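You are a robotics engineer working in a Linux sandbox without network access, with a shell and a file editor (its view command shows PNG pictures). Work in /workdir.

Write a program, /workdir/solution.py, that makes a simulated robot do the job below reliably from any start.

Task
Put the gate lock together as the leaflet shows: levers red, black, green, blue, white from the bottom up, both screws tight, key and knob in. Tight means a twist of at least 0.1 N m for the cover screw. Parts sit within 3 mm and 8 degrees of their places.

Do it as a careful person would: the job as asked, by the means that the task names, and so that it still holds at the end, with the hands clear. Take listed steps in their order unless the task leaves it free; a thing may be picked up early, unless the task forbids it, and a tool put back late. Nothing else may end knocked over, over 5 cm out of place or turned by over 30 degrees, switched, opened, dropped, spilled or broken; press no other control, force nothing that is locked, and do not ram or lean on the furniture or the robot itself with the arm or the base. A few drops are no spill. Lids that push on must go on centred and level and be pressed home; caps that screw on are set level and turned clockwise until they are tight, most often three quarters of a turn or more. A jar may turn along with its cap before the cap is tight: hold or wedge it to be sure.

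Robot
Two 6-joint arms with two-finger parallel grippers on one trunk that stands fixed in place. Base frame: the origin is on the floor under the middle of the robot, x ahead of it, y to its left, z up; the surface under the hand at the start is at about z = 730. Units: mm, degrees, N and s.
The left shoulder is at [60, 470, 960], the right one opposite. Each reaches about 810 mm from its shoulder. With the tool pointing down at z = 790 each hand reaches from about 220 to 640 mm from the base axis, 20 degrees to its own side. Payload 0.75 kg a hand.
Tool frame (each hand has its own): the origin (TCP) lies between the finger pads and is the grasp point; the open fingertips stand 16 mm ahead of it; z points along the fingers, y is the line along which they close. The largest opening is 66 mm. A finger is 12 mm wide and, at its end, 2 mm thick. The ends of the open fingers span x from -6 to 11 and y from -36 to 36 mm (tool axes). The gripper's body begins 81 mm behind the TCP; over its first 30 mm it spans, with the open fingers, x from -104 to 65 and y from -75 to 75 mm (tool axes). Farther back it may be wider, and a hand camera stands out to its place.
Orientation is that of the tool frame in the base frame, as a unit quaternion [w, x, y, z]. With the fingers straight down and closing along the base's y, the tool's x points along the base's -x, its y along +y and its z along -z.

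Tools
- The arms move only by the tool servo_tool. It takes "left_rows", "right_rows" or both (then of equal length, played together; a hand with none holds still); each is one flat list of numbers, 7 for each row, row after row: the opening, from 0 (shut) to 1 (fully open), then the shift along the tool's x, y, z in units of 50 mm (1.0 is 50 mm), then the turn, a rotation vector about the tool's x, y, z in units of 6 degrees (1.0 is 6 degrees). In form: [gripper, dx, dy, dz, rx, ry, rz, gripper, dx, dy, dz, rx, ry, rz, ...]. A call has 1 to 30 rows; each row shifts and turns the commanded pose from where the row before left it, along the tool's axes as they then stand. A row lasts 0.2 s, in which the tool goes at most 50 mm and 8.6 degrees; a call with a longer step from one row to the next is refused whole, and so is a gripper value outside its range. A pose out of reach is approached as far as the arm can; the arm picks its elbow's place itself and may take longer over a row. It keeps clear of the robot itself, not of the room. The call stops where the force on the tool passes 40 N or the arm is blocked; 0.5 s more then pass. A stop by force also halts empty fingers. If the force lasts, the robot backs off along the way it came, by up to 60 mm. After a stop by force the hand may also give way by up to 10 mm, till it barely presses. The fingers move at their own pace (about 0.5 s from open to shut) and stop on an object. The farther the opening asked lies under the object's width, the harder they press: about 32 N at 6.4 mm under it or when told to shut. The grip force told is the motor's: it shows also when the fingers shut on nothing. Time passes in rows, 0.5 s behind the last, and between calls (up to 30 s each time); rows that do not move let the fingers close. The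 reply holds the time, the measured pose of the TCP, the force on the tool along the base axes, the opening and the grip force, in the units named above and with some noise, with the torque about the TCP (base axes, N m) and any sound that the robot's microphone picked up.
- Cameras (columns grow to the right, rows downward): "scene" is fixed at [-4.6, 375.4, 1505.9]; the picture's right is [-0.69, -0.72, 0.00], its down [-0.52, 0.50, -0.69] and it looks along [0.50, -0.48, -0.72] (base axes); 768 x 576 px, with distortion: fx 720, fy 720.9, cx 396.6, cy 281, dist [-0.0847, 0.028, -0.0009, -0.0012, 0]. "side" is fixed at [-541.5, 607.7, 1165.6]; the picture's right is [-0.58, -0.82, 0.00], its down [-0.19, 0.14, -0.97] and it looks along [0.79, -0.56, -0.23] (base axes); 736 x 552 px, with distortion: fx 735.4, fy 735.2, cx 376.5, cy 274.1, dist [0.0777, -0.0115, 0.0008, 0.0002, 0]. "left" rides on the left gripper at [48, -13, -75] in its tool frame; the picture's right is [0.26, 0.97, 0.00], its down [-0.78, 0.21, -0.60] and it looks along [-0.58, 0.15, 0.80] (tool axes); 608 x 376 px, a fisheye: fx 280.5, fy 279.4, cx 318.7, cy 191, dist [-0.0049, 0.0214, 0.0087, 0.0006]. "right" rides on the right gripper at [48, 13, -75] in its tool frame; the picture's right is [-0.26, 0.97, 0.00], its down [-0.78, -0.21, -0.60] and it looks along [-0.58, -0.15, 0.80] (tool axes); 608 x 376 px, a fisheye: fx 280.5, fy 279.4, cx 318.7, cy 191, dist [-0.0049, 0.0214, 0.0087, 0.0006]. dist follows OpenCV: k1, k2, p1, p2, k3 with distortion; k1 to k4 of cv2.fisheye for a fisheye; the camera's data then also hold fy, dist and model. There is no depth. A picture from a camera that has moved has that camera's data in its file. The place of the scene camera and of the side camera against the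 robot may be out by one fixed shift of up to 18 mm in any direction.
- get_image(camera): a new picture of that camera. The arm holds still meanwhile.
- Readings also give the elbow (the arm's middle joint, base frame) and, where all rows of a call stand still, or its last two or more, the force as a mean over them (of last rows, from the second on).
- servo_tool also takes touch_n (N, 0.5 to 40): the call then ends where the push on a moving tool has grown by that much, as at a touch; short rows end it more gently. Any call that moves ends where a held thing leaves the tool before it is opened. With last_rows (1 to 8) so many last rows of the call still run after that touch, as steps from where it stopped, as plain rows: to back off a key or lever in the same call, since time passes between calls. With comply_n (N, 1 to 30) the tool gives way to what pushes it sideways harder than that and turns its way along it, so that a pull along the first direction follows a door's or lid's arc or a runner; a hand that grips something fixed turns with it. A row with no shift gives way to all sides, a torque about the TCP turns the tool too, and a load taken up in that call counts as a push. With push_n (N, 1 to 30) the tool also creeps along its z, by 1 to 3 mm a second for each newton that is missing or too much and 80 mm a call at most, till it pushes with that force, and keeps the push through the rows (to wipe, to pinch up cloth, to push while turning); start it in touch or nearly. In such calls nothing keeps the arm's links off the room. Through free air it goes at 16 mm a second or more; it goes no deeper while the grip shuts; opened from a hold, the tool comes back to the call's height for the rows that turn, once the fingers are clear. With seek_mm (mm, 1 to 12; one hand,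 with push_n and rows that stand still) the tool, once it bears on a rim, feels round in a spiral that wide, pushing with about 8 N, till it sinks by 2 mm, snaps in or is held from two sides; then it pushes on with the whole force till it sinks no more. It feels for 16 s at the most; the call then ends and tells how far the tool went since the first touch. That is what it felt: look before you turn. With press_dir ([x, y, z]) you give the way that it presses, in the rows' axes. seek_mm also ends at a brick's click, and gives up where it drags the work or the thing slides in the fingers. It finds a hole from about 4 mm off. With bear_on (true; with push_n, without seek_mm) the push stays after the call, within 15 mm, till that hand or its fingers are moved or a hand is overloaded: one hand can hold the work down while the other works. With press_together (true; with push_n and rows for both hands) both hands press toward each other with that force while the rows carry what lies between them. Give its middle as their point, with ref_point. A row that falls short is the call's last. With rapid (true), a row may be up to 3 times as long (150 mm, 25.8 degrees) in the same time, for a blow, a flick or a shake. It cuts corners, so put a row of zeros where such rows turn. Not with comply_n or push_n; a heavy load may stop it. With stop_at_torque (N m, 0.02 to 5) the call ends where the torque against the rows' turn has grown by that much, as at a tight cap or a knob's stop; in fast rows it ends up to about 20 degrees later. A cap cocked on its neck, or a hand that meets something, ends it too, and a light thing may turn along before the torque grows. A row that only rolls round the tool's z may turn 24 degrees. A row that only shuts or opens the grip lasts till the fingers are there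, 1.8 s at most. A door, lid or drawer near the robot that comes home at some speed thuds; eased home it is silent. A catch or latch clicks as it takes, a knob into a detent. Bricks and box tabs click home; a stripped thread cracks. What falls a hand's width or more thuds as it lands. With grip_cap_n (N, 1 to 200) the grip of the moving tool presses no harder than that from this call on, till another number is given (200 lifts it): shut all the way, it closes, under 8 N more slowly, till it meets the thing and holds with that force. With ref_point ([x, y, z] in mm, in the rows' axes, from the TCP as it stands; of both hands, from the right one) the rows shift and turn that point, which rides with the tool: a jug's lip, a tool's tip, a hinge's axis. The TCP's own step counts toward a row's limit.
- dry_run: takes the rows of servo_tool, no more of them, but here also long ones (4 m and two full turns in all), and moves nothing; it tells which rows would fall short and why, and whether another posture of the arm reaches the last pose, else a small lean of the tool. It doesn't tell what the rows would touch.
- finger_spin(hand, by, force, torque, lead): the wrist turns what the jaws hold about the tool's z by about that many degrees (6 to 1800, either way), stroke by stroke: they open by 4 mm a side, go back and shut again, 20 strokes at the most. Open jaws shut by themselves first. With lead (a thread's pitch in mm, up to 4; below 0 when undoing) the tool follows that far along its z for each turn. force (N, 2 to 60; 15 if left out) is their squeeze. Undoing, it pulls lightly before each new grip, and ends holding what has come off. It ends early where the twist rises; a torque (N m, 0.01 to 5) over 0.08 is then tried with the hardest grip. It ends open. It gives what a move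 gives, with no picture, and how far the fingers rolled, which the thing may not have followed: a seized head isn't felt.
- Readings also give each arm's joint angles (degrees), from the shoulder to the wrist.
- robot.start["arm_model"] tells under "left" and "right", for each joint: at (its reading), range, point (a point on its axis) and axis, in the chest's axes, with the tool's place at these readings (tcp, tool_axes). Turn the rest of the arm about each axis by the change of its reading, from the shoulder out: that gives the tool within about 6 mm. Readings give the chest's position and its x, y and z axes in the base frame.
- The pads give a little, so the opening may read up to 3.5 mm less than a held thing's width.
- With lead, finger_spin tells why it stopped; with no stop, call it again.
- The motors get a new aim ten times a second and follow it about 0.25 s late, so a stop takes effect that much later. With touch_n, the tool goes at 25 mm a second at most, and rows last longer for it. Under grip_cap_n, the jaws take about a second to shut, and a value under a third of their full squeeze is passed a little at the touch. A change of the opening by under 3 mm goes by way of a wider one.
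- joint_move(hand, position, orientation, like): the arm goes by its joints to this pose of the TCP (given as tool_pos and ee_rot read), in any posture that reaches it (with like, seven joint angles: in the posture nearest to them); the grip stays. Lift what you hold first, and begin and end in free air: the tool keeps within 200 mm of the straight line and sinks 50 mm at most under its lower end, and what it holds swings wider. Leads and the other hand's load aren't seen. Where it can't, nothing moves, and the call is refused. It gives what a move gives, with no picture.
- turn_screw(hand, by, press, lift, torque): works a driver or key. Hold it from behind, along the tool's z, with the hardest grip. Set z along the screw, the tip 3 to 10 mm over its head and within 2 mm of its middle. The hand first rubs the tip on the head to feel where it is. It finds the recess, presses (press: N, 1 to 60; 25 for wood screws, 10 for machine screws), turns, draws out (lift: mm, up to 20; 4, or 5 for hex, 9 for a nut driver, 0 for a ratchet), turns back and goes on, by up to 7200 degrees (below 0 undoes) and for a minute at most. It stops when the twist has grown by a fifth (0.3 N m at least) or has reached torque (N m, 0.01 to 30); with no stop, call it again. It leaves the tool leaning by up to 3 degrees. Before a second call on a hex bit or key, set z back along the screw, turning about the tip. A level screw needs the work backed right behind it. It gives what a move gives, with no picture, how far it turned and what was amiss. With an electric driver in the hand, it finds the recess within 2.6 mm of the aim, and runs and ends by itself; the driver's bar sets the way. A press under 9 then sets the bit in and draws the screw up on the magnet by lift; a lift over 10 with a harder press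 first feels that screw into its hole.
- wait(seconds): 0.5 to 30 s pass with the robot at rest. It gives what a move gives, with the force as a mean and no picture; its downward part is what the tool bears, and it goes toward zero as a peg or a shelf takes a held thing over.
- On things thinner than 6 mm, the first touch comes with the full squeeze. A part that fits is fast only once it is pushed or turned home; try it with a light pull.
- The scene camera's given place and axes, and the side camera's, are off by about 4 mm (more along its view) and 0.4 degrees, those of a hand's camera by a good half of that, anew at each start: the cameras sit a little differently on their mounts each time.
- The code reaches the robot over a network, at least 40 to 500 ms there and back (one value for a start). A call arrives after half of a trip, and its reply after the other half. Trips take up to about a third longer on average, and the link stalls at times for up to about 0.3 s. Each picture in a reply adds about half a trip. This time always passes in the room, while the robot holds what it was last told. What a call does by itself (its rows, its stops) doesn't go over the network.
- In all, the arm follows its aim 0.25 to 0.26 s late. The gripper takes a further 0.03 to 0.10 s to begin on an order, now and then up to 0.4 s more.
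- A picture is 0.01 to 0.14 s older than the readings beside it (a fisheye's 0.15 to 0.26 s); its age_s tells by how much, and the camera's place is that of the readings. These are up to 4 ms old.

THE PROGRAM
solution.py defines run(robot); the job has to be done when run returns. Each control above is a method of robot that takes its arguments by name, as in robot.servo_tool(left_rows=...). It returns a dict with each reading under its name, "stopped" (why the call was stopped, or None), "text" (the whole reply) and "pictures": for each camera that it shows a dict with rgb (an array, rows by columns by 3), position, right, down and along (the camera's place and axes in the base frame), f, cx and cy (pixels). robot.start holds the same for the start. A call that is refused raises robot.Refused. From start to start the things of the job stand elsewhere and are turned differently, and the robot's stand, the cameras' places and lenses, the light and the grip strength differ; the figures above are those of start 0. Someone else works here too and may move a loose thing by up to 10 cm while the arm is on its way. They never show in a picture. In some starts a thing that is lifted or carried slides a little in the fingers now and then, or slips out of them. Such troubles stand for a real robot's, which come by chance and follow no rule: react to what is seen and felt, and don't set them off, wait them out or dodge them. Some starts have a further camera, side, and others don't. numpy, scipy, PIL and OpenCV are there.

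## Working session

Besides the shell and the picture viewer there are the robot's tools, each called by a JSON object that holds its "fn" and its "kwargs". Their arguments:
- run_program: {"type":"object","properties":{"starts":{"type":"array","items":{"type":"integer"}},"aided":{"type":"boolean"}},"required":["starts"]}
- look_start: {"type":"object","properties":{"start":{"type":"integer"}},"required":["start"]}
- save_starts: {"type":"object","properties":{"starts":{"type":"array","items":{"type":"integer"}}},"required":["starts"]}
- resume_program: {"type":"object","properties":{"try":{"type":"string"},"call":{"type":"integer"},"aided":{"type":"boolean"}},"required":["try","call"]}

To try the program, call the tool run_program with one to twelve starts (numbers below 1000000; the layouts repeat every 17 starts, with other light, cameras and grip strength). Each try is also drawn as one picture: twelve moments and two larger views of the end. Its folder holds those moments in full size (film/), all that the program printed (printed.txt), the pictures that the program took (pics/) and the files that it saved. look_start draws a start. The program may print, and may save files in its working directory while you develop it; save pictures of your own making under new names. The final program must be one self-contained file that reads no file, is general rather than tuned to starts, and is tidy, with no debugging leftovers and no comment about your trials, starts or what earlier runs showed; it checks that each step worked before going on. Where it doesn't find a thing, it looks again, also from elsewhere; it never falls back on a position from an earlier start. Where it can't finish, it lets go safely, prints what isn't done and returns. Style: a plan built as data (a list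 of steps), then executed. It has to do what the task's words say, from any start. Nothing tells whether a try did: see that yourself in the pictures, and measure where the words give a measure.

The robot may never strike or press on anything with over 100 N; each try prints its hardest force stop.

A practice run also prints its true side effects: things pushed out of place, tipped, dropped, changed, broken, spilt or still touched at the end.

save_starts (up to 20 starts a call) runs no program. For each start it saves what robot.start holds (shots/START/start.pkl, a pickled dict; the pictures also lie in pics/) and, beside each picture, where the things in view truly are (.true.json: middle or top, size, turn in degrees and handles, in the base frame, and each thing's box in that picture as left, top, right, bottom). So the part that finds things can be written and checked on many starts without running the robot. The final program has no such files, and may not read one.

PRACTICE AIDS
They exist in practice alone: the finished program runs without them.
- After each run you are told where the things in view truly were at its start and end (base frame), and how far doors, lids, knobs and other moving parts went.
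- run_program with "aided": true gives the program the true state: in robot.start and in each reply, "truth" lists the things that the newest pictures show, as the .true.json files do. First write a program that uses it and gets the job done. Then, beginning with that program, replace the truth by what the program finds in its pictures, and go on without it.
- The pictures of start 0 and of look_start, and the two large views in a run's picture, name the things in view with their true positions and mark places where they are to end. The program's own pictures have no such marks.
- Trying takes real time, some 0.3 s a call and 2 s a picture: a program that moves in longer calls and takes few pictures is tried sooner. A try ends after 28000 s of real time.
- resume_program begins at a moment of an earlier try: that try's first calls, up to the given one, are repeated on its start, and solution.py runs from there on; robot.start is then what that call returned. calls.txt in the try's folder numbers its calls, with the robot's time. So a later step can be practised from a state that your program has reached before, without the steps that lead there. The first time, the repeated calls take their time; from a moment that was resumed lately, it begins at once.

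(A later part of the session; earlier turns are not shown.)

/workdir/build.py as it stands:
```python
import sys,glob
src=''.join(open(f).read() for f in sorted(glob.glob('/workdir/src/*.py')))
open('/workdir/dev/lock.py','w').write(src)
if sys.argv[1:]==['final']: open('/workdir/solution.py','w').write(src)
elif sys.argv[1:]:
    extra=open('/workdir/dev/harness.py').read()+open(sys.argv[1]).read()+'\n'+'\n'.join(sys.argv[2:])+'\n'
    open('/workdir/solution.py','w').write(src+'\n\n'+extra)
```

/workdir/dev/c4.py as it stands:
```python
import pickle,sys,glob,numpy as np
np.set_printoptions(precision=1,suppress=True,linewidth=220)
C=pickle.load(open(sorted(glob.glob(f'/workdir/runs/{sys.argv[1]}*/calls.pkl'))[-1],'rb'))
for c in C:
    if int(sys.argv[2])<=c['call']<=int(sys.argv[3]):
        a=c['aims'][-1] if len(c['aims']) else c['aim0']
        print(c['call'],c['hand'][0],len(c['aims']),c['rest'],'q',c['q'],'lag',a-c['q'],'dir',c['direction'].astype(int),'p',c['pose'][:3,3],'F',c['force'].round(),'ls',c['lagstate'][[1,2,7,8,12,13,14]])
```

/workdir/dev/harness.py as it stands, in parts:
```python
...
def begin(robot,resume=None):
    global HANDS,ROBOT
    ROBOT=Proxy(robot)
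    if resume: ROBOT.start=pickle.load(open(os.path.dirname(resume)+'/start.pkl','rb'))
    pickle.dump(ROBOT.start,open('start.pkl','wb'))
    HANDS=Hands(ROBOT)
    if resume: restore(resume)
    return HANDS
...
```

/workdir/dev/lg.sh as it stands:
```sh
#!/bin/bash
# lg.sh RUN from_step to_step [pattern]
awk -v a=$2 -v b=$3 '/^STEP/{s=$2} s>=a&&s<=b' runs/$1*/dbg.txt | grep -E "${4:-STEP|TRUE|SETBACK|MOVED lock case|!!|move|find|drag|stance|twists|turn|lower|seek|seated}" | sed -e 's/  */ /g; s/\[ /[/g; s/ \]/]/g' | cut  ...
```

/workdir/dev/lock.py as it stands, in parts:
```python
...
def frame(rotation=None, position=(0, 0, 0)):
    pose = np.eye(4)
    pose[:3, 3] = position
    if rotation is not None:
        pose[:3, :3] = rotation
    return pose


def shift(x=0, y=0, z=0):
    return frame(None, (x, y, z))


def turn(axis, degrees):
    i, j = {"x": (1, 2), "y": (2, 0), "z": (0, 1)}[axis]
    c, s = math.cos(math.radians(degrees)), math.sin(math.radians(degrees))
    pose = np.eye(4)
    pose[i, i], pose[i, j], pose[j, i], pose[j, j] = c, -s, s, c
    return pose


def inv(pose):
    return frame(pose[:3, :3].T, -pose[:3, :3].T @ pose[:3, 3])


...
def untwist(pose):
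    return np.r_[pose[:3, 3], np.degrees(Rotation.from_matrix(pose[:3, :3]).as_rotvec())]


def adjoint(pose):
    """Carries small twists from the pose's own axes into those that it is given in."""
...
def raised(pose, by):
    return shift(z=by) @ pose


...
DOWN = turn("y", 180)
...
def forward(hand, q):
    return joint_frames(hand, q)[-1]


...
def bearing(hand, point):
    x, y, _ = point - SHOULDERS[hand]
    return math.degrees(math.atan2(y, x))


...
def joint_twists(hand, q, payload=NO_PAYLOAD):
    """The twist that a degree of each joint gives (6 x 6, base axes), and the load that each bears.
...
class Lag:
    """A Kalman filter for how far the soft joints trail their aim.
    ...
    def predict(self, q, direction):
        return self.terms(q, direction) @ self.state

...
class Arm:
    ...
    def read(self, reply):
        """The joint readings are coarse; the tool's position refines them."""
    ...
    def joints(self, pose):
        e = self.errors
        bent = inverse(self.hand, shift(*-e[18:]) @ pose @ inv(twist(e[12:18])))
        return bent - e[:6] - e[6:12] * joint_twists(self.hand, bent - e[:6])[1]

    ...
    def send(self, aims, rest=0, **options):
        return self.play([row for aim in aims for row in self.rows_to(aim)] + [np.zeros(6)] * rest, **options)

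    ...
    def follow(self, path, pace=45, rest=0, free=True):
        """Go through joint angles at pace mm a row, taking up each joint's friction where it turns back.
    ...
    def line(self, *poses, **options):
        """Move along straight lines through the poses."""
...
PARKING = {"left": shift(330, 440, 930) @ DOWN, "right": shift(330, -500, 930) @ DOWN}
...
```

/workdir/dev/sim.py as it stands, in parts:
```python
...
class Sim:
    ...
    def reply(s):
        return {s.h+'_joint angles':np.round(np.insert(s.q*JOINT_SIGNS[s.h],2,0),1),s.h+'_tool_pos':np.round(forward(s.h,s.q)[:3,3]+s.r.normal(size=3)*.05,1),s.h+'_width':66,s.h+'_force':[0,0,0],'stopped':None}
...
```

```bash
cd /workdir; dev/lg.sh 037_start5 3 3 . ; python3 dev/c4.py 037_start5 116 127 | sed -e 's/  */ /g' | cut -c1-140;  dev/lg.sh 037_start5 6 6 . | head -42; cat dev/vf.py
```

```text
STEP 3 put the red lever in call 105 t 140.0
 move left lean 28 w 30 cost 3.7 True [457.12 248.6 744.] [399.13 -90.78 738.51]
 #42 c108 red lever 0.80/855 [-0.61 0.19 0.16 -0.07 0.24 -0.01]
 approach 8 [-1.16 0.88 0.22] [-0.21 0.14 0.18]
 reach [-2.33 0.6 0.55]
 grip left 0 -> 29.3 28.4
 #43 c114 red lever 0.77/698 [0.1 0.09 0.69 -0.65 -0.12 -0.85]
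 #44 c114 red lever 0.77/698 [0.08 0.1 0.72 -0.67 -0.13 -0.85]
 move left lean 28 w 30 cost 1.3 True [454.95 249.02 788.83] [399.13 -90.78 738.51]
 #45 c116 red lever 0.79/712 [0.28 0.12 0.76 -0.52 -0.33 -0.86]
 #46 c116 red lever 0.79/712 [0.26 0.12 0.81 -0.54 -0.35 -0.85]
 #47 c116 CASE 0.72/1416 [-1.09 3.05 0.91 -0.05 0.06 0.22]
 approach 41.5 [4.15 2.74 -0.17] [0. 0.06 -0.51]
 #48 c118 red lever 0.79/708 [0.34 0.09 0.62 -0.56 -0.28 -0.86]
 #49 c118 red lever 0.79/709 [0.33 0.09 0.66 -0.58 -0.3 -0.86]
 #50 c118 CASE 0.71/1341 [0.9 -1.51 0.18 -0.1 -0.13 -0.1]
 approach 36.5 [0.34 -1.2 1.61] [-0.21 -0.15 0.03]
 approach 34.0 [-0.77 1.1 -1.17] [0.19 0.04 -0.09]
 approach 32.5 [0.21 0.93 0.13] [0. 0.02 -0.15]
 approach 31.5 [0.64 -0.2 0.51] [0.05 0.07 -0.18]
 lower [3.21 -5.56 25.68] [-0.3 0.5 9.8]
 approach 41.5 [-2. 2.92 -6.93] [0.17 0.49 -0.09]
 #51 c128 red lever 0.77/604 [1.12 0. 1.08 -0.3 10.77 -0.08]
 #52 c128 red lever 0.77/607 [1.12 0. 1.09 -0.33 10.78 -0.06]
 #53 c128 CASE 0.71/1352 [-1.46 -3.11 -2.71 -0.09 0.48 -0.32]
 approach 36.5 [2.41 -0.36 -0.87] [0.07 0.51 -0.03]
 approach 34.0 [-0.54 -0.08 1.05] [0.04 -0.2 -0.06]
 lower [1.65 -2.87 0.75] [-7.1 9.8 10.1]
 grip left 35 -> 35.0 0.5
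 #54 c138 CASE 0.68/1469 [2.09 0.91 2.82 0.2 -0.26 0.1]
 #55 c138 red lever 0.77/647 [0.11 -0.06 0.23 -0.04 0. 0.26]
 #56 c138 red lever 0.77/648 [0.03 -0.07 0.3 -0.06 0.04 0.26]
 seated red lever True [-39.9 -2.19 7.73 -0.04 0. 1.26]
 TRUE 3 red lever [-0.2 -0. 0.5 0.]
117 l 1 0 q [-55.1 60.5 44.7 -16. 50.7 37.3] lag [-0.3 -0.6 -0.3 0. -0.5 0.1] dir [ 1 1 0 -1 -1 1] p [407.4 -93.5 797.9] F [-1. 3. 1.] ls [ 
119 l 1 0 q [-55.7 60.9 44.7 -16. 49.8 37.4] lag [-0. -0.4 -0.3 -0.4 -0.2 0.4] dir [-1 1 0 -1 -1 1] p [402.5 -98.7 794.6] F [0. 0. 1.] ls [ 
120 l 1 0 q [-55.6 60.9 45.6 -16.6 49.4 38. ] lag [ 0. -0.3 -0.6 0.2 0. -0.1] dir [ 1 1 1 -1 -1 1] p [401.4 -96.4 789.4] F [ 0. -1. 0.] ls [
121 l 1 0 q [-55.6 61. 45.4 -16.4 49.3 37.8] lag [-0.2 -0.3 -1.4 0.2 0.3 -0.1] dir [-1 1 -1 1 1 -1] p [402.4 -96.5 789.2] F [-3. 5. -0.] ls 
122 l 1 0 q [-55.6 61.5 44.5 -16.3 49.8 37.6] lag [-0.2 -0.7 -0.5 -0.1 -0.5 0.2] dir [-1 1 -1 0 0 0] p [402.8 -97.7 788.5] F [-4. 6. 0.] ls 
123 l 2 0 q [-55.6 61.7 45.1 -16.3 48.5 37.7] lag [-0.1 -0.1 -0.1 -0.4 -0.1 0.5] dir [-1 1 1 -1 -1 1] p [403.6 -98.2 785.1] F [-1. 1. 4.] ls
124 l 3 0 q [-55.6 62.3 44.5 -17.1 47.6 38. ] lag [-0. 0.3 -0.6 0.2 -0.1 0.6] dir [ 0 1 -1 -1 -1 1] p [ 404.7 -102. 783.6] F [-3. 4. 7.] ls 
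125 l 3 0 q [-55.6 62.3 44.8 -17.3 46.9 38.3] lag [-0. 0.5 0.1 0.6 0.7 0.3] dir [0 1 1 1 0 1] p [ 405.4 -103. 783.2] F [-0. 0. 10.] ls [ 1.1
126 l 2 1 q [-55.6 60.4 44. -16.8 49.2 37.3] lag [-0. -2.7 -0.4 0.1 -0.3 0.1] dir [ 0 -1 -1 1 1 -1] p [ 405.9 -104.2 805.9] F [ 2. -3. -2.] 
127 l 1 0 q [-55.6 60.4 46.2 -16.2 49.6 37.7] lag [ 0. -1.5 -1.4 0.2 0.8 -0.1] dir [0 0 1 1 1 1] p [400.1 -94.5 791.1] F [ 4. -5. -2.] ls [ 
STEP 6 put the blue lever in call 194 t 236.8
 move left lean 28 w 30 cost 7.5 True [353.21 255.73 744.] [400.18 -91.33 749.57]
 #84 c196 blue lever 0.79/855 [-1.27 0.91 1. 0.15 0.27 0.25]
 approach 8 [-0.79 0.59 0.11] [0.34 0.02 0.06]
 reach [1.49 0.34 1.42]
 grip left 0 -> 29.2 27.8
 #85 c203 blue lever 0.77/677 [0.23 -0.11 0.6 0.83 0.11 0.77]
 #86 c203 blue lever 0.77/679 [0.23 -0.11 0.6 0.86 0.12 0.76]
 move left lean 28 w 30 cost 1.3 True [354.21 257.82 791.81] [400.18 -91.33 749.57]
 #87 c205 blue lever 0.72/642 [0.62 -0.18 0.17 0.53 0.23 0.85]
 #88 c205 blue lever 0.71/635 [0.62 -0.18 0.18 0.53 0.23 0.86]
 #89 c205 CASE 0.73/1367 [-0.58 2.31 0.38 -0.06 -0.06 0.14]
 approach 30.7 [4.15 0.54 1.17] [-0.54 0.02 0.01]
 #90 c207 blue lever 0.73/642 [0.48 -0.13 0.41 0.77 0.21 0.77]
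 #91 c207 blue lever 0.73/641 [0.48 -0.13 0.42 0.82 0.22 0.75]
 #92 c207 CASE 0.72/1335 [1.1 -1.9 -0.39 0.01 -0.13 -0.11]
 approach 25.7 [2.85 -0.22 -0.04] [-0.01 -0.09 -0.33]
 approach 23.2 [0.82 -0.02 1.57] [0.11 0.28 0.03]
 approach 21.7 [1.76 -1.41 3.45] [-0.18 -0.28 0.05]
 approach 20.7 [-0.39 1.37 -3.38] [0.03 0.09 -0.12]
 lower [1.82 -2.15 12.66] [-7.1 11. 10.1]
 approach 30.7 [-1.08 -0.64 -5.13] [0.12 0.51 -0.35]
 #93 c216 blue lever 0.75/622 [0.97 -0.1 -0.04 0.31 5.44 0.1]
 #94 c216 blue lever 0.76/627 [1. -0.1 -0.1 0.35 5.45 0.09]
 #95 c216 CASE 0.71/1346 [1.86 -0.72 -0.9 -0.06 0.22 -0.3]
 approach 25.7 [1.63 -1.33 2.57] [-0.21 -0.25 0.28]
 approach 23.2 [0.12 -0.79 1.79] [0.05 -0.23 0.07]
 approach 21.7 [-0.79 0.42 0.51] [0.18 -0.04 0.]
 approach 20.7 [0.31 -0.09 1.39] [0.02 -0.03 0.17]
 lower [2.12 -4.65 16.18] [0.1 0.9 8.2]
 approach 30.7 [-2.68 0.56 5.92] [-0.19 -0.36 0.32]
 #96 c226 blue lever 0.32/288 [0.27 -0.21 1.1 0.47 -1.99 0.05]
 #97 c226 blue lever 0.71/509 [1.52 -0.03 0.6 0.19 16.29 0.1]
 #98 c226 CASE 0.72/1489 [-0.65 0.77 -0.33 0.05 0.01 0.04]
 approach 25.7 [2.24 1.91 -0.7] [0.11 0.27 -0.07]
 approach 23.2 [0.46 0.95 -1.3] [0.01 0.17 -0.19]
 approach 21.7 [0.15 0.85 -2.5] [0.03 0.26 -0.11]
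 approach 20.7 [-0.21 -0.44 -0.22] [0.13 -0.17 -0.29]
 lower [2.33 -5.25 16.29] [-1.5 2.7 10.6]
 approach 30.7 [-1.11 -1.18 -0.01] [-0.14 -0.46 -0.22]
 #99 c235 blue lever 0.33/225 [-1.65 -0.26 -0.8 0.55 3.13 0.75]
 #100 c235 blue lever 0.69/454 [1.13 0.05 -0.29 0.45 10.9 -0.25]
"""view logged fits: vf.py run ids [scale] [radius]"""
from util import *
import sys,lock
TH={t.name:t.shape for t in lock_parts()}
def shp(n): return getattr(lock,n,None) or TH.get(n)
class FA: 
    def __init__(s,e): s.q=np.zeros(6); s.width=e['width']; s.e=e; s.mount=inv(e['tool'])@e['pose']; s.hand=e['hand']
    def true_pose(s,q): return s.e['tool']
def pic(e): return Picture(FA(e),dict(rgb=e['rgb'],f=280.5,fy=279.4,cx=318.7,cy=191.,dist=np.array([-0.0049,0.0214,0.0087,0.0006])))
def fits(run): return pickle.load(open(sorted(glob.glob(f'/workdir/runs/{run}*/fits.pkl'))[-1],'rb'))
def show(e,scale=1,r=None,guess=False,plain=False):
    p=pic(e); im=cv2.resize(p.rgb,None,fx=scale,fy=scale,interpolation=cv2.INTER_CUBIC); sh=shp(e['name'])
    if p.rgb.mean()<200: im=(255*(im/255.)**0.7).astype(np.uint8)
    sol=[(shp(n),T) for n,T in e['solids'] if shp(n)]+p.fingers()
    for T,col in ([(e['guess'],(255,0,0))] if guess else [])+([] if plain else [(e['fit'],(0,255,0))]):
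        for u in p.outline(sh,T,sol)[1]:
            x,y=np.round((u+.5)*scale-.5).astype(int); im[y:y+1+(scale>2),x:x+1+(scale>2)]=col
    if r:
        x,y=(np.clip(p.project(apply(e['fit'],sh.middle)),0,(607,375))*scale).astype(int); R=int(r*scale)
        im=cv2.copyMakeBorder(im,R,R,R,R,cv2.BORDER_CONSTANT)[y:y+2*R,x:x+2*R].copy()
    cv2.putText(im,f"{e['name']} {e['score']:.2f}",(3,14),0,.5,(255,255,0),1); return im
if __name__=='__main__':
    L=fits(sys.argv[1]); ids=sys.argv[2].split(','); sc=float(sys.argv[3]) if len(sys.argv)>3 else 1; r=int(sys.argv[4]) if len(sys.argv)>4 else None
    ims=[show(L[int(i.strip('pg'))],sc,r,'g' in i,'p' in i) for i in ids]
    grid(ims,min(len(ims),max(1,1830//ims[0].shape[1])))
```

```bash
cd /workdir; cat > dev/w4.py <<'E'
import pickle,sys,glob,numpy as np
sys.path.insert(0,'/workdir/dev')
from lock import *
np.set_printoptions(precision=2,suppress=True,linewidth=220)
R=[]
for f in sorted(glob.glob('/workdir/runs/036*/calls.pkl')):
  C=pickle.load(open(f,'rb'))
  for b,c in zip(C,C[1:]):
    if len(c['aims'])!=1 or not len(b['aims']) or b['hand']!=c['hand']: continue
    h=c['hand']; L=Lag(h); L.state=c['lagstate']; q=c['q']
    e=L.predict(q,c['direction'])-(c['aims'][-1]-q)   # q reached - q wanted
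    tw,load=joint_twists(h,q); J=adjoint(shift(*-forward(h,q)[:3,3]))@tw
    want=q-e-c['q0']; m=J[:3]@e; a=np.radians(bearing(h,forward(h,q)[:3,3])); m=np.array([m[0]*np.cos(a)+m[1]*np.sin(a),-m[0]*np.sin(a)+m[1]*np.cos(a),m[2]])
    R.append((h,e,m,want,c['direction']==b['direction'],c['direction'],b['q']-b['q0'],b['direction']))
rms=lambda a:np.sqrt((np.array(a)**2).mean(0))
for h in('left','right'):
    S=[r for r in R if r[0]==h]; print(h,len(S),'all',rms([r[2] for r in S]),'joint',rms([r[1] for r in S]))
    for j in range(5):
        for nm,sel in(('same',lambda r:r[4][j] and r[5][j]!=0),('rev',lambda r:r[5][j]*r[7][j]<0),('zero',lambda r:r[5][j]==0)):
            T=[r for r in S if sel(r)]
            if len(T)>3: print('  J',j+1,nm,len(T),'err along dir',np.mean([r[1][j]*r[5][j] for r in T]).round(3),'rms',rms([r[1][j] for r in T]).round(3),'cart',rms([r[2] for r in T]))
    T=[r for r in S if r[4][[1,2,4]].all() and (np.abs(r[3][[1,2,4]])>(.15,.3,.15)).all()]; print(' steady 235',len(T),rms([r[2] for r in T]))
    T=[r for r in S if (np.abs(r[3][[1,2,4]])>(.2,.4,.2)).all()]; print(' big 235',len(T),rms([r[2] for r in T]))
    T=[r for r in S if r[4][[0,3]].all() and (np.abs(r[3][[0,3]])>(.05,.1)).all()]; print(' steady 14',len(T),rms([r[2] for r in T]))
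E
OMP_NUM_THREADS=1 python3 dev/w4.py
```

```text
left 271 all [0.89 0.89 1.4 ] joint [0.09 0.21 0.43 0.12 0.33 0.18]
  J 1 same 52 err along dir -0.009 rms 0.094 cart [0.96 0.84 1.27]
  J 1 rev 49 err along dir 0.018 rms 0.132 cart [0.7  1.32 1.34]
  J 1 zero 117 err along dir 0.0 rms 0.034 cart [0.96 0.46 1.47]
  J 2 same 133 err along dir 0.038 rms 0.181 cart [0.84 0.85 1.37]
  J 2 rev 126 err along dir -0.052 rms 0.24 cart [0.93 0.96 1.38]
  J 2 zero 7 err along dir 0.0 rms 0.043 cart [0.85 0.59 2.16]
  J 3 same 95 err along dir 0.032 rms 0.383 cart [0.85 0.81 1.44]
  J 3 rev 150 err along dir 0.087 rms 0.478 cart [0.93 0.95 1.37]
  J 3 zero 14 err along dir 0.0 rms 0.205 cart [0.82 0.94 1.63]
  J 4 same 43 err along dir 0.054 rms 0.161 cart [0.91 0.77 1.57]
  J 4 rev 47 err along dir 0.023 rms 0.113 cart [0.78 1.04 1.35]
  J 4 zero 117 err along dir 0.0 rms 0.099 cart [0.95 0.76 1.48]
  J 5 same 148 err along dir 0.008 rms 0.301 cart [0.83 0.84 1.43]
  J 5 rev 120 err along dir 0.067 rms 0.363 cart [0.95 0.97 1.37]
 steady 235 29 [0.67 0.66 1.  ]
 big 235 117 [0.82 1.03 1.17]
 steady 14 11 [0.97 0.51 1.2 ]
right 272 all [0.77 0.66 0.84] joint [0.09 0.15 0.25 0.13 0.23 0.19]
  J 1 same 53 err along dir 0.044 rms 0.116 cart [0.69 0.76 0.73]
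  J 1 rev 63 err along dir -0.004 rms 0.107 cart [0.75 0.73 0.92]
  J 1 zero 98 err along dir 0.0 rms 0.038 cart [0.71 0.36 0.85]
  J 2 same 161 err along dir -0.0 rms 0.12 cart [0.59 0.55 0.74]
  J 2 rev 108 err along dir -0.067 rms 0.193 cart [0.97 0.81 0.97]
  J 3 same 100 err along dir 0.012 rms 0.172 cart [0.54 0.48 0.6 ]
  J 3 rev 131 err along dir 0.09 rms 0.31 cart [0.9  0.79 0.96]
  J 3 zero 22 err along dir 0.0 rms 0.052 cart [0.83 0.6  1.08]
  J 4 same 66 err along dir 0.004 rms 0.151 cart [0.64 0.69 0.74]
  J 4 rev 41 err along dir -0.046 rms 0.161 cart [0.68 0.57 0.76]
  J 4 zero 106 err along dir 0.0 rms 0.097 cart [0.82 0.71 0.91]
  J 5 same 160 err along dir -0.009 rms 0.186 cart [0.59 0.54 0.72]
  J 5 rev 112 err along dir 0.071 rms 0.286 cart [0.97 0.8  0.98]
 steady 235 39 [0.6  0.48 0.45]
 big 235 103 [1.   0.74 0.96]
 steady 14 17 [0.57 0.43 0.48]
```

```bash
cd /workdir; cat > dev/x11.py <<'E'
def jm(arm,aim):
    P=forward(arm.hand,aim); x,y,z,w=Rotation.from_matrix(P[:3,:3]).as_quat()
    arm.read(arm.robot.r.joint_move(hand=arm.hand,position=P[:3,3].tolist(),orientation=[w,x,y,z])); arm.aim=aim
def main(robot):
    H=begin(robot); out=[]
    for hand,p,lean,yaw in (('left',(400,-35,830),14,-80),):
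        arm=H.arms[hand]; other=H.arms['left' if hand=='right' else 'right']
        other.line(PARKING[other.hand])
        base=shift(*p)@turn('z',bearing(hand,np.array(p)))@turn('y',-lean)@DOWN@turn('z',yaw)
        q0=arm.joints(raised(base,30)); arm.follow([q0],rest=1)
        d=np.array([.1,.2,.3,.2,-.3,.2])
        for mode in ('jm','rows','rows_rest','tiny'):
            a=q0-d*6; T=time.time()
            (jm(arm,a) if mode=='jm' else arm.send([a]))
            for k in range(22):
                a=a+(d if mode!='tiny' or k<10 else d/4)
                if mode=='jm': jm(arm,a)
                else: arm.send([a],rest=3*(mode=='rows_rest'))
                out.append((mode,k,a.copy(),arm.q.copy(),arm.reply['time']))
            print(mode,time.time()-T,arm.reply['text'][-200:] if mode=='jm' else '')
    pickle.dump(out,open('out.pkl','wb'))
E
python3 build.py dev/x11.py
```

```text
(no output)
```

{"fn": "run_program", "kwargs": {"starts": [1], "aided": true}}

```text
start 1: the program ran to its end; ended at 100 s after 94 calls; force stops 0; side effects: none; picture: runs/038_start1/film.png
truly, at the start (base frame, mm): lock case middle [408.0, -64.0, 748.0], turned -86.0 degrees; dead bolt middle [362.0, -250.0, 742.0], turned 89.0 degrees; brass ward ring middle [570.0, 152.0, 734.0], turned 164.0 degrees; red-marked lock lever middle [447.0, 190.0, 746.0], turned -90.0 degrees; black-marked lock lever middle [293.0, 190.0, 746.0], turned -90.0 degrees; green-marked lock lever middle [500.0, 190.0, 746.0], turned -90.0 degrees; blue-marked lock lever middle [345.0, 190.0, 746.0], turned -90.0 degrees; white-marked lock lever middle [394.0, 190.0, 746.0], turned -90.0 degrees; bevelled latch middle [275.0, -320.0, 742.0], turned 64.0 degrees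; brass follower middle [427.0, 281.0, 743.0], turned 91.0 degrees; lock cover plate middle [516.0, -306.0, 751.0], turned -88.0 degrees; gate key middle [527.0, -33.0, 779.0], turned -92.0 degrees; brass door knob middle [556.0, -80.0, 767.0], turned 178.0 degrees; cover screw middle [269.0, 35.0, 742.0], turned -116.0 degrees; cover screw middle [254.0, 125.0, 742.0], turned -74.0 degrees; cross screwdriver middle [250.0, -108.0, 745.0], turned -95.0 degrees
truly, at the end (base frame, mm): lock case middle [408.0, -64.0, 748.0], turned -86.0 degrees; dead bolt middle [362.0, -250.0, 742.0], turned 89.0 degrees; brass ward ring middle [570.0, 152.0, 734.0], turned 164.0 degrees; red-marked lock lever middle [447.0, 190.0, 746.0], turned -90.0 degrees; black-marked lock lever middle [293.0, 190.0, 746.0], turned -90.0 degrees; green-marked lock lever middle [500.0, 190.0, 746.0], turned -90.0 degrees; blue-marked lock lever middle [345.0, 190.0, 746.0], turned -90.0 degrees; white-marked lock lever middle [394.0, 190.0, 746.0], turned -90.0 degrees; bevelled latch middle [275.0, -320.0, 742.0], turned 64.0 degrees; brass follower middle [427.0, 281.0, 743.0], turned 91.0 degrees; lock cover plate middle [516.0, -306.0, 751.0], turned -88.0 degrees; gate key middle [527.0, -33.0, 779.0], turned -92.0 degrees; brass door knob middle [556.0, -80.0, 767.0], turned 178.0 degrees; cover screw middle [269.0, 35.0, 742.0], turned -116.0 degrees; cover screw middle [254.0, 125.0, 742.0], turned -74.0 degrees; key block middle [525.0, -83.0, 745.0], turned -92.0 degrees
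jm 25.2747061252594 .0
right_joint angles: [-6.9, -10.7, 0.0, 127.8, 0.8, 62.9, -7.0]
right_elbow: [65.3, -470.5, 1267.7]
chest position: [0.3, -0.0, 960.1]
chest axes: [[1.0, 0.0, 0.0], [0.0, 1.0, 0.0], [0.0, 0.0, 1.0]]
rows 26.62859320640564 
rows_rest 42.65193819999695 
tiny 29.73137855529785 
cpu 1
```

```bash
cd /workdir; cat > dev/w2.py <<'E'
import pickle,glob,numpy as np,sys
sys.path.insert(0,'/workdir/dev')
from lock import *
np.set_printoptions(precision=2,suppress=True,linewidth=220)
O=pickle.load(open(sorted(glob.glob(f'/workdir/runs/*/out.pkl'))[-1],'rb'))
for mode in dict.fromkeys(o[0] for o in O):
    S=[o for o in O if o[0]==mode]
    e=np.array([untwist(inv(frame(None,forward('left',o[2])[:3,3]))@forward('left',o[3])@inv(frame(forward('left',o[2])[:3,:3]))) for o in S])
    print(mode,'dt',np.diff([o[4] for o in S]).mean().round(2),'incr std',np.diff(e[9:],axis=0).std(0),'2-step',(e[11:]-e[9:-2]).std(0))
    if mode=='jm': print(np.array([o[2]-o[3] for o in S])[::2]); print(e[::2])
E
python3 dev/w2.py
```

```text
jm dt 0.88 incr std [0.4  0.82 1.23 0.3  0.13 0.19] 2-step [0.41 0.77 1.19 0.2  0.12 0.17]
[[-0.04 -0.71 -0.81  0.1   0.14  0.1 ]
 [ 0.07 -0.59 -0.31  0.4  -0.12 -0.1 ]
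 [ 0.07 -0.51 -0.12  0.41 -0.17  0.2 ]
 [ 0.17 -0.28 -0.32  0.3  -0.04  0.1 ]
 [ 0.19 -0.32 -0.35  0.01  0.11  0.2 ]
 [ 0.08 -0.57 -0.23  0.41 -0.15 -0.3 ]
 [ 0.17 -0.46 -0.22  0.1  -0.15  0.  ]
 [ 0.22 -0.62  0.08  0.09 -0.36  0.  ]
 [ 0.13 -0.73 -0.03 -0.01 -0.46  0.2 ]
 [ 0.11 -0.49 -0.31  0.19 -0.17  0.2 ]
 [ 0.24 -0.56  0.02 -0.   -0.29  0.2 ]]
[[ -2.2    3.41 -12.34   1.09   0.87   0.15]
 [ -3.17   1.15  -8.24   0.64   0.88  -0.1 ]
 [ -2.82   0.54  -6.3    0.42   0.82   0.2 ]
 [ -3.42   0.19  -4.85   0.35   0.62  -0.01]
 [ -2.7    0.4   -5.36   0.43   0.36   0.01]
 [ -3.33   1.09  -7.47   0.6    0.81  -0.27]
 [ -3.16   0.96  -6.23   0.63   0.55  -0.14]
 [ -3.4    0.44  -6.33   0.7    0.58  -0.18]
 [ -3.06   2.16  -8.05   0.98   0.72   0.08]
 [ -3.42   1.8   -7.02   0.66   0.73   0.15]
 [ -3.39   0.55  -5.91   0.66   0.5   -0.03]]
rows dt 0.88 incr std [0.57 1.13 1.86 0.34 0.15 0.24] 2-step [0.6  1.34 1.68 0.25 0.18 0.22]
rows_rest dt 1.48 incr std [0.65 0.92 1.26 0.24 0.21 0.19] 2-step [0.71 1.05 1.31 0.21 0.26 0.23]
tiny dt 0.88 incr std [0.28 0.54 0.86 0.13 0.1  0.04] 2-step [0.42 0.77 0.95 0.19 0.16 0.06]
```

```bash
cd /workdir; cat >> dev/w2.py <<'E'
print()
for j in (0,1,2,3,4):
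  for mode in dict.fromkeys(o[0] for o in O):
    S=[o for o in O if o[0]==mode]; print(j+1,mode[:9].ljust(9),np.round(np.array([o[2]-o[3] for o in S])[4:,j]*100).astype(int))
E
python3 dev/w2.py | tail -20
```

```text
1 jm        [ 7 17 17  9 19 17  8 15 17 15 22  5 13 19 11 15 24 13]
1 rows      [13 19 17 22 19 26 25 26 12 20 26  7  8 18  3 10 15 23]
1 rows_rest [ 5 13  7 18 19 19 20  4 11 23 26 17 17 22  0  4 13  7]
1 tiny      [ 9 15 26 18 13  7  7  9  4  6  8  9 12 13 11 12 13 15]
2 jm        [-51 -31 -28 -50 -32 -49 -57 -41 -46 -31 -62 -45 -73 -53 -49 -43 -56 -61]
2 rows      [-194 -174 -152 -130 -114  -91  -74  -94  -75  -73  -68  -50  -65  -53  -47  -85  -64  -85]
2 rows_rest [-167 -145 -125 -102  -87  -70  -49  -34  -46  -44  -54  -58  -52  -54  -57  -43  -57  -40]
2 tiny      [-73 -53 -40 -45 -41 -48 -46 -43 -51 -53 -74 -68 -69 -66 -61 -56 -53 -50]
3 jm        [-12 -24 -32  -2 -35 -11 -23 -45 -22 -25   8 -22  -3 -16 -31 -12   2  11]
3 rows      [  6  -2 -20  -2  29  54  60  73  36  19  -5 -49 -11   8 -21   8  37  33]
3 rows_rest [-30 -31  -5  17   7 -15 -24 -77 -55 -24 -14 -31   0   2 -15 -20  -1 -30]
3 tiny      [-78 -42 -35 -54 -33 -14 -34 -27 -28 -14  -3   2   6  12  -5 -41 -40 -34]
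4 jm        [41 11 30 51  1 21 41 40 10 30  9 30 -1  1 19 30  0 19]
4 rows      [39  1 21 19 41 30 30 10 29  1  0 20 31 21 39 19 40  9]
4 rows_rest [ 40  -1  21  11  11  18  19  40  39 -11  10  31  40   9  29  50  19  40]
4 tiny      [28 10  0 21 30 41 25 30 35 40 25 30 25 19 26 20 15 20]
5 jm        [-17   1  -4 -23  11 -17 -15  21 -15 -10 -36  -5 -46 -19 -17  -6 -29 -29]
5 rows      [-18  -6 -15 -37 -45 -71 -54 -71 -37 -45 -17  26 -34 -16  -3 -45 -46 -40]
5 rows_rest [  8  -4 -28 -37 -35 -25 -25  29  12   3 -18 -13  -4 -22 -16  -4 -43  -5]
5 tiny      [ 18 -36 -10  13   6 -16   6  -1 -15 -38 -49 -50 -23 -31 -12  -3  -7 -14]
```

```bash
cd /workdir; cat > dev/x11.py <<'E'
def jm(arm,aim):
    P=forward(arm.hand,aim); x,y,z,w=Rotation.from_matrix(P[:3,:3]).as_quat()
    arm.read(arm.robot.r.joint_move(hand=arm.hand,position=P[:3,3].tolist(),orientation=[w,x,y,z])); arm.aim=aim
def main(robot):
    H=begin(robot); out=[]
    for hand,p,lean,yaw in (('left',(400,-35,850),24,-80),):
        arm=H.arms[hand]; other=H.arms['left' if hand=='right' else 'right']
        other.line(PARKING[other.hand])
        base=shift(*p)@turn('z',bearing(hand,np.array(p)))@turn('y',-lean)@DOWN@turn('z',yaw)
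        q0=arm.joints(base); arm.follow([q0],rest=1)
        d=np.array([.4,.5,.7,.8,-.8,.8])
        for mode in ('jm','rows'):
            go=(lambda a:jm(arm,a)) if mode=='jm' else (lambda a:arm.send([a]))
            for cyc in range(5):
                for k in (-7,-3,-2,-1,0,1.5,-4):
                    a=q0+d*k; go(a); out.append((mode,k,a.copy(),arm.q.copy(),arm.reply['time']))
    pickle.dump(out,open('out.pkl','wb'))
E
python3 build.py dev/x11.py; cat > dev/w2.py <<'E'
import pickle,glob,numpy as np,sys
sys.path.insert(0,'/workdir/dev')
from lock import *
np.set_printoptions(precision=2,suppress=True,linewidth=220)
O=pickle.load(open(sorted(glob.glob(f'/workdir/runs/*/out.pkl'))[-1],'rb'))
for mode in dict.fromkeys(o[0] for o in O):
  for k in dict.fromkeys(o[1] for o in O):
    S=[o for o in O if o[0]==mode and o[1]==k]; lag=np.array([o[2]-o[3] for o in S]); p=np.array([forward('left',o[3])[:3,3] for o in S])
    print(mode,k,'lag',lag.mean(0),'std',lag.std(0,ddof=1),'pos std',p.std(0,ddof=1))
E
```

```text
(no output)
```

{"fn": "run_program", "kwargs": {"starts": [1], "aided": true}}

```text
start 1: the program ran to its end; ended at 70 s after 72 calls; force stops 0; side effects: none; picture: runs/039_start1/film.png
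truly, at the start (base frame, mm): lock case middle [408.0, -64.0, 748.0], turned -86.0 degrees; dead bolt middle [362.0, -250.0, 742.0], turned 89.0 degrees; brass ward ring middle [570.0, 152.0, 734.0], turned 164.0 degrees; red-marked lock lever middle [447.0, 190.0, 746.0], turned -90.0 degrees; black-marked lock lever middle [293.0, 190.0, 746.0], turned -90.0 degrees; green-marked lock lever middle [500.0, 190.0, 746.0], turned -90.0 degrees; blue-marked lock lever middle [345.0, 190.0, 746.0], turned -90.0 degrees; white-marked lock lever middle [394.0, 190.0, 746.0], turned -90.0 degrees; bevelled latch middle [275.0, -320.0, 742.0], turned 64.0 degrees; brass follower middle [427.0, 281.0, 743.0], turned 91.0 degrees; lock cover plate middle [516.0, -306.0, 751.0], turned -88.0 degrees; gate key middle [527.0, -33.0, 779.0], turned -92.0 degrees; brass door knob middle [556.0, -80.0, 767.0], turned 178.0 degrees; cover screw middle [269.0, 35.0, 742.0], turned -116.0 degrees; cover screw middle [254.0, 125.0, 742.0], turned -74.0 degrees; cross screwdriver middle [250.0, -108.0, 745.0], turned -95.0 degrees
truly, at the end (base frame, mm): lock case middle [408.0, -64.0, 748.0], turned -86.0 degrees; dead bolt middle [362.0, -250.0, 742.0], turned 89.0 degrees; brass ward ring middle [570.0, 152.0, 734.0], turned 164.0 degrees; red-marked lock lever middle [447.0, 190.0, 746.0], turned -90.0 degrees; black-marked lock lever middle [293.0, 190.0, 746.0], turned -90.0 degrees; green-marked lock lever middle [500.0, 190.0, 746.0], turned -90.0 degrees; blue-marked lock lever middle [345.0, 190.0, 746.0], turned -90.0 degrees; white-marked lock lever middle [394.0, 190.0, 746.0], turned -90.0 degrees; bevelled latch middle [275.0, -320.0, 742.0], turned 64.0 degrees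; brass follower middle [427.0, 281.0, 743.0], turned 91.0 degrees; lock cover plate middle [516.0, -306.0, 751.0], turned -88.0 degrees; gate key middle [527.0, -33.0, 779.0], turned -92.0 degrees; brass door knob middle [556.0, -80.0, 767.0], turned 178.0 degrees; cover screw middle [269.0, 35.0, 742.0], turned -116.0 degrees; cover screw middle [254.0, 125.0, 742.0], turned -74.0 degrees; key block middle [525.0, -83.0, 745.0], turned -92.0 degrees
cpu 1
```

```bash
cd /workdir; python3 dev/w2.py
```

```text
jm -7 lag [-0.01 -2.25 -0.88 -0.21  0.13 -0.16] std [0.13 0.14 0.27 0.14 0.28 0.25] pos std [0.99 0.42 0.25]
jm -3 lag [-0.05 -0.44  0.11  0.29 -0.47  0.14] std [0.06 0.12 0.23 0.16 0.2  0.11] pos std [0.36 0.24 0.24]
jm -2 lag [ 0.2  -0.39 -0.08  0.12 -0.18  0.38] std [0.04 0.04 0.09 0.15 0.15 0.13] pos std [0.19 0.14 0.21]
jm -1 lag [ 0.11 -0.44  0.09  0.22 -0.46  0.24] std [0.04 0.07 0.19 0.08 0.26 0.21] pos std [0.36 0.24 0.27]
jm 0 lag [ 0.16 -0.46  0.02  0.12 -0.26  0.22] std [0.05 0.09 0.24 0.17 0.27 0.23] pos std [0.22 0.15 0.43]
jm 1.5 lag [ 0.07 -0.46  0.1   0.2  -0.42  0.24] std [0.06 0.04 0.14 0.14 0.22 0.18] pos std [0.29 0.26 0.29]
jm -4 lag [ 0.09 -2.16 -0.96 -0.16  0.17 -0.34] std [0.03 0.07 0.16 0.16 0.19 0.09] pos std [0.26 0.16 0.2 ]
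rows -7 lag [ 0.03 -2.26 -0.81 -0.28  0.07 -0.04] std [0.17 0.38 0.55 0.21 0.22 0.34] pos std [1.31 1.42 1.45]
rows -3 lag [ 0.03 -0.39 -0.04  0.24 -0.36  0.26] std [0.15 0.3  0.37 0.22 0.43 0.19] pos std [0.95 1.08 2.9 ]
rows -2 lag [ 0.24 -0.38 -0.15  0.18 -0.13  0.16] std [0.15 0.14 0.37 0.22 0.47 0.36] pos std [0.92 1.07 2.09]
rows -1 lag [ 0.17 -0.46 -0.02  0.12 -0.34  0.16] std [0.13 0.13 0.41 0.13 0.28 0.33] pos std [1.   1.63 1.92]
rows 0 lag [ 0.16 -0.58  0.17  0.28 -0.51  0.12] std [0.1  0.25 0.41 0.16 0.37 0.19] pos std [0.69 1.03 1.8 ]
rows 1.5 lag [ 0.13 -0.35 -0.09  0.24 -0.15  0.18] std [0.1  0.2  0.33 0.15 0.23 0.25] pos std [0.63 1.   1.02]
rows -4 lag [ 0.01 -2.28 -0.81 -0.2   0.04 -0.12] std [0.1  0.13 0.23 0.07 0.2  0.15] pos std [1.26 0.45 1.7 ]
```

```bash
cd /workdir/dev; rm -f ../m1.png; OMP_NUM_THREADS=1 python3 vf.py 037_start3 117p,123g 1.5; dev=1; cd ..; dev/lg.sh 037_start3 8 8 "#|seated"
```

```text
 #106 c229 LATCH 0.78/343 [-0.84 0.79 -0.16 -0.02 -0.17 0.26]
 #107 c235 LATCH 0.68/261 [1.11 -0.16 -0.22 0.48 -0.56 0.04]
 #108 c235 LATCH 0.67/257 [1.12 -0.17 -0.23 0.71 -0.58 0.15]
 #109 c237 LATCH 0.80/329 [1.26 0.06 -0.51 0.08 -0.58 -0.47]
 #110 c237 LATCH 0.80/324 [1.35 0.1 -0.69 0.13 -0.53 -0.51]
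 #111 c237 CASE 0.81/991 [-0.02 0.16 -0.25 -0.01 -0.26 0.09]
 #112 c239 LATCH 0.79/325 [1.2 0.04 -0.38 0.39 -0.55 -0.39]
 #113 c239 LATCH 0.80/324 [1.28 0.08 -0.54 0.42 -0.52 -0.43]
 #114 c239 CASE 0.76/976 [1.33 -0.37 -0.25 0.39 0.32 -0.18]
 #115 c247 CASE 0.67/949 [2.89 0.61 -1.96 0.74 -0.06 0.92]
 #116 c247 LATCH 0.28/72 [1.46 -4.27 0.04 -0.26 0.06 4.28]
 #117 c247 LATCH 0.64/175 [8.09 -4.72 -2.1 -8.18 -6.29 2.98]
 seated latch True [33.5 43.88 0.81 -8.26 -6.37 3.11]
```

View /workdir/m1.png

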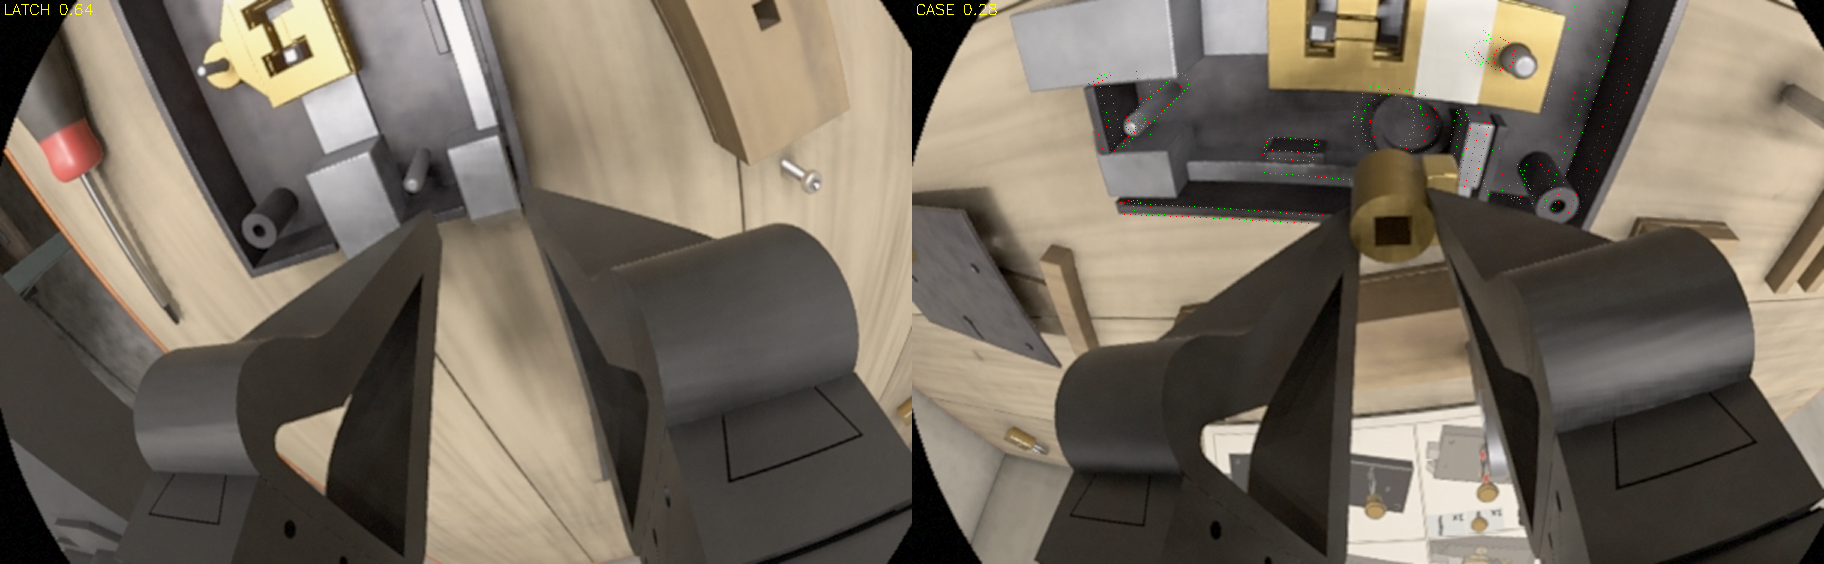

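```bash
cd /workdir; python3 dev/c4.py 037_start1 521 545 | sed -e 's/  */ /g; s/ls .*//' | cut -c1-150; sed -n '488,491p;528,530p' runs/037_start1/calls.txt | cut -c1-300; ls runs/037_start1 runs/037_start1/film
```

```text
521 r 2 2 q [ 49.3 68.8 27.6 2.2 80.7 -16. ] lag [-0.3 -3.3 1.1 0.1 -1.3 -0.5] dir [ 1 -1 1 -1 -1 1] p [448.4 -0.8 779.4] F [ 2. 2. -6.] 
522 r 2 2 q [49.5 68.1 29.1 1.3 79.6 -0.6] lag [-0.6 -3. 0.6 0. -0.9 -0.6] dir [-1 -1 1 -1 -1 1] p [449.4 -1.6 779.4] F [3. 4. 0.] 
523 r 2 2 q [49.7 68. 29.2 0.4 79.7 14.6] lag [-0.5 -3.1 0.8 -0. -1. -0.4] dir [-1 -1 1 -1 -1 1] p [450.3 -2.4 779.4] F [ 0. 1. -4.] 
524 r 2 2 q [50.1 68.3 28.7 -0.5 80.4 30.4] lag [-0.7 -3.1 0.7 -0.1 -1.3 -0.8] dir [-1 -1 1 -1 -1 1] p [448.3 -2.3 779.6] F [ -4. -6. -12.] 
525 r 2 2 q [50.2 70.5 24.4 -1.1 83.6 45.2] lag [-0.6 -2.7 2.8 -0.3 -2.7 -0.3] dir [-1 1 -1 -1 1 1] p [448.9 -3.3 779.1] F [-6. -8. 2.] 
526 r 0 1 q [50.2 70.7 23.1 -1.1 84.5 45.2] lag [-0.6 -2.9 4.1 -0.3 -3.5 -0.3] dir [-1 1 -1 -1 1 1] p [449.6 -2.4 783. ] F [-3. -4. 1.] 
527 r 1 0 q [51.2 70.7 18.8 -1. 87.9 46. ] lag [-1. -3.2 2.8 -0.1 -2. -0.8] dir [ 0 -1 -1 0 1 0] p [443.5 7.6 805.9] F [-1. 0. 0.] 
529 r 11 0 q [60.1 70.8 27. 5. 85.4 54.1] lag [ -11.6 53.8 3.9 -2.6 -63.9 -100.7] dir [-1 -1 1 1 -1 -1] p [336.2 51.1 762.1] F [-2. -4. 0.] 
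531 r 2 1 q [61.2 70.8 29.5 12.7 83.3 58.7] lag [-1.2 54. 69.7 -7.7 68.2 -4.5] dir [ 0 -1 -1 0 1 1] p [300.9 66.7 753. ] F [ 0. 1. -1.] 
533 r 9 1 q [61.2 70.8 28.5 13.2 79.4 58.3] lag [-12.1 48.3 8.7 -11. -60.5 -59. ] dir [-1 -1 1 -1 -1 -1] p [308.7 83. 758.7] F [ 2. 4. -0.] 
535 r 2 1 q [65.5 65.4 41.9 32.8 82.9 63.2] lag [ -4.3 59.1 60.5 -18.4 61.9 -4.2] dir [ 0 -1 -1 -1 1 1] p [190.2 82.8 772.6] F [ 3. 4. -2.] 
537 r 9 1 q [65.2 64.4 41.2 33.2 81.1 35.4] lag [-16.1 54.7 67.9 -31. -62.2 -36.1] dir [-1 -1 -1 -1 -1 -1] p [197.2 94.1 786.3] F [-2. -2. 1.] 
538 r 3 1 q [65.2 64.4 41.5 34.3 81.9 35.5] lag [ 0. 52. 72. 0.2 64.8 2. ] dir [ 0 -1 -1 -1 1 1] p [192.6 92. 787.2] F [ 1. 2. -1.] 
539 r 8 1 q [ 65.9 50.5 58.9 174.1 9.1 -113.3] lag [ -16.8 68.6 50.2 -171.9 9.8 112.6] dir [-1 -1 -1 -1 -1 -1] p [354.6 218.7 969.8] F [-2. -5. 0.] 
542 r 17 0 q [ 23.8 2.9 85.5 88.9 125.5 34.1] lag [-30.9 15.7 43.4 -86.7 -1.4 -41.5] dir [-1 -1 1 -1 1 1] p [ 228.5 -215.2 1256.5] F [2. 2. 1.] 
488 649.0 s servo_tool
489 650.4 s servo_tool
490 651.5 s servo_tool
491 652.7 s servo_tool
528 702.1 s servo_tool
529 703.8 s servo_tool
530 704.9 s servo_tool
runs/037_start1:
calls.pkl
calls.txt
ck0.pkl
ck1.pkl
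ck10.pkl
ck11.pkl
ck12.pkl
ck13.pkl
ck2.pkl
ck3.pkl
ck4.pkl
ck5.pkl
ck6.pkl
ck7.pkl
ck8.pkl
ck9.pkl
ck99.pkl
dbg.txt
film
film.png
fits.pkl
pics
printed.txt
solution.py
start.pkl

runs/037_start1/film:
00_0s.png
01_24s.png
02_75s.png
03_111s.png
04_139s.png
05_174s.png
06_220s.png
07_272s.png
08_338s.png
09_474s.png
10_589s.png
11_726s.png
```

```bash
cd /workdir; for r in runs/02[0-9]* runs/03[0-4]*; do echo "$r $(wc -l < $r/calls.txt) $(cat $r/printed.txt $r/dbg.txt 2>/dev/null| grep -ciE 'twist|stroke|roll') $(wc -l < $r/printed.txt)"; done; ls -lt dev | head -30
```

```text
runs/020_start1 127 0 4
runs/021_start1 114 0 4
runs/022_start1 101 0 4
runs/023_start1 108 0 1
runs/024_start1 115 0 2
runs/025_start1 95 0 4
runs/026_start1 116 0 4
runs/027_start1 130 6 2
runs/028_start1 128 2 2
runs/029_start1 135 2 2
runs/030_start1 197 16 2
runs/031_start1 254 15 2
runs/032_start1 257 0 2
runs/033_start1 121 0 2
runs/034_start1 34 0 1
total 713964
-rw-r--r-- 1 agent agent      536 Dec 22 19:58 w2.py
-rw-r--r-- 1 agent agent    94066 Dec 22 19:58 lock.py
-rw-r--r-- 1 agent agent      955 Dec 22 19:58 x11.py
-rw-r--r-- 1 agent agent     1772 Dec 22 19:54 w4.py
-rwxr-xr-x 1 agent agent      280 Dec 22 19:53 lg.sh
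-rw-r--r-- 1 agent agent     1817 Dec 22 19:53 w3.py
-rw-r--r-- 1 agent agent     8790 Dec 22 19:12 harness.py
-rw-r--r-- 1 agent agent     1012 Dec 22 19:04 w1.py
-rw-r--r-- 1 agent agent      514 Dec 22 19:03 c4.py
-rw-r--r-- 1 agent agent        1 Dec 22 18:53 x0.py
-rw-r--r-- 1 agent agent      332 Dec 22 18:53 o2
-rw-r--r-- 1 agent agent 43912943 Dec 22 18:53 sc12.pkl
-rw-r--r-- 1 agent agent      282 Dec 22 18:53 o1
-rw-r--r-- 1 agent agent 43914462 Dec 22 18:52 sc11.pkl
-rw-r--r-- 1 agent agent 43915454 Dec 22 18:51 sc10.pkl
-rw-r--r-- 1 agent agent 43913471 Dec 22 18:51 sc9.pkl
-rw-r--r-- 1 agent agent 43916411 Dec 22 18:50 sc8.pkl
-rw-r--r-- 1 agent agent 43917441 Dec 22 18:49 sc7.pkl
-rw-r--r-- 1 agent agent 43914902 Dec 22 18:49 sc6.pkl
-rw-r--r-- 1 agent agent 43910401 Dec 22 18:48 sc5.pkl
-rw-r--r-- 1 agent agent 43914893 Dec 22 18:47 sc4.pkl
-rw-r--r-- 1 agent agent 43913435 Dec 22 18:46 sc3.pkl
-rw-r--r-- 1 agent agent 43916490 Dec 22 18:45 sc2.pkl
-rw-r--r-- 1 agent agent 43910951 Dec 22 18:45 sc1.pkl
-rw-r--r-- 1 agent agent 43915445 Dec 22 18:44 sc0.pkl
-rw-r--r-- 1 agent agent     1896 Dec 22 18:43 g4.py
-rw-r--r-- 1 agent agent 38406846 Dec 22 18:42 sc16.pkl
-rw-r--r-- 1 agent agent 38407880 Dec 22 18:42 sc14.pkl
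-rw-r--r-- 1 agent agent 38407320 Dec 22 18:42 sc15.pkl
```

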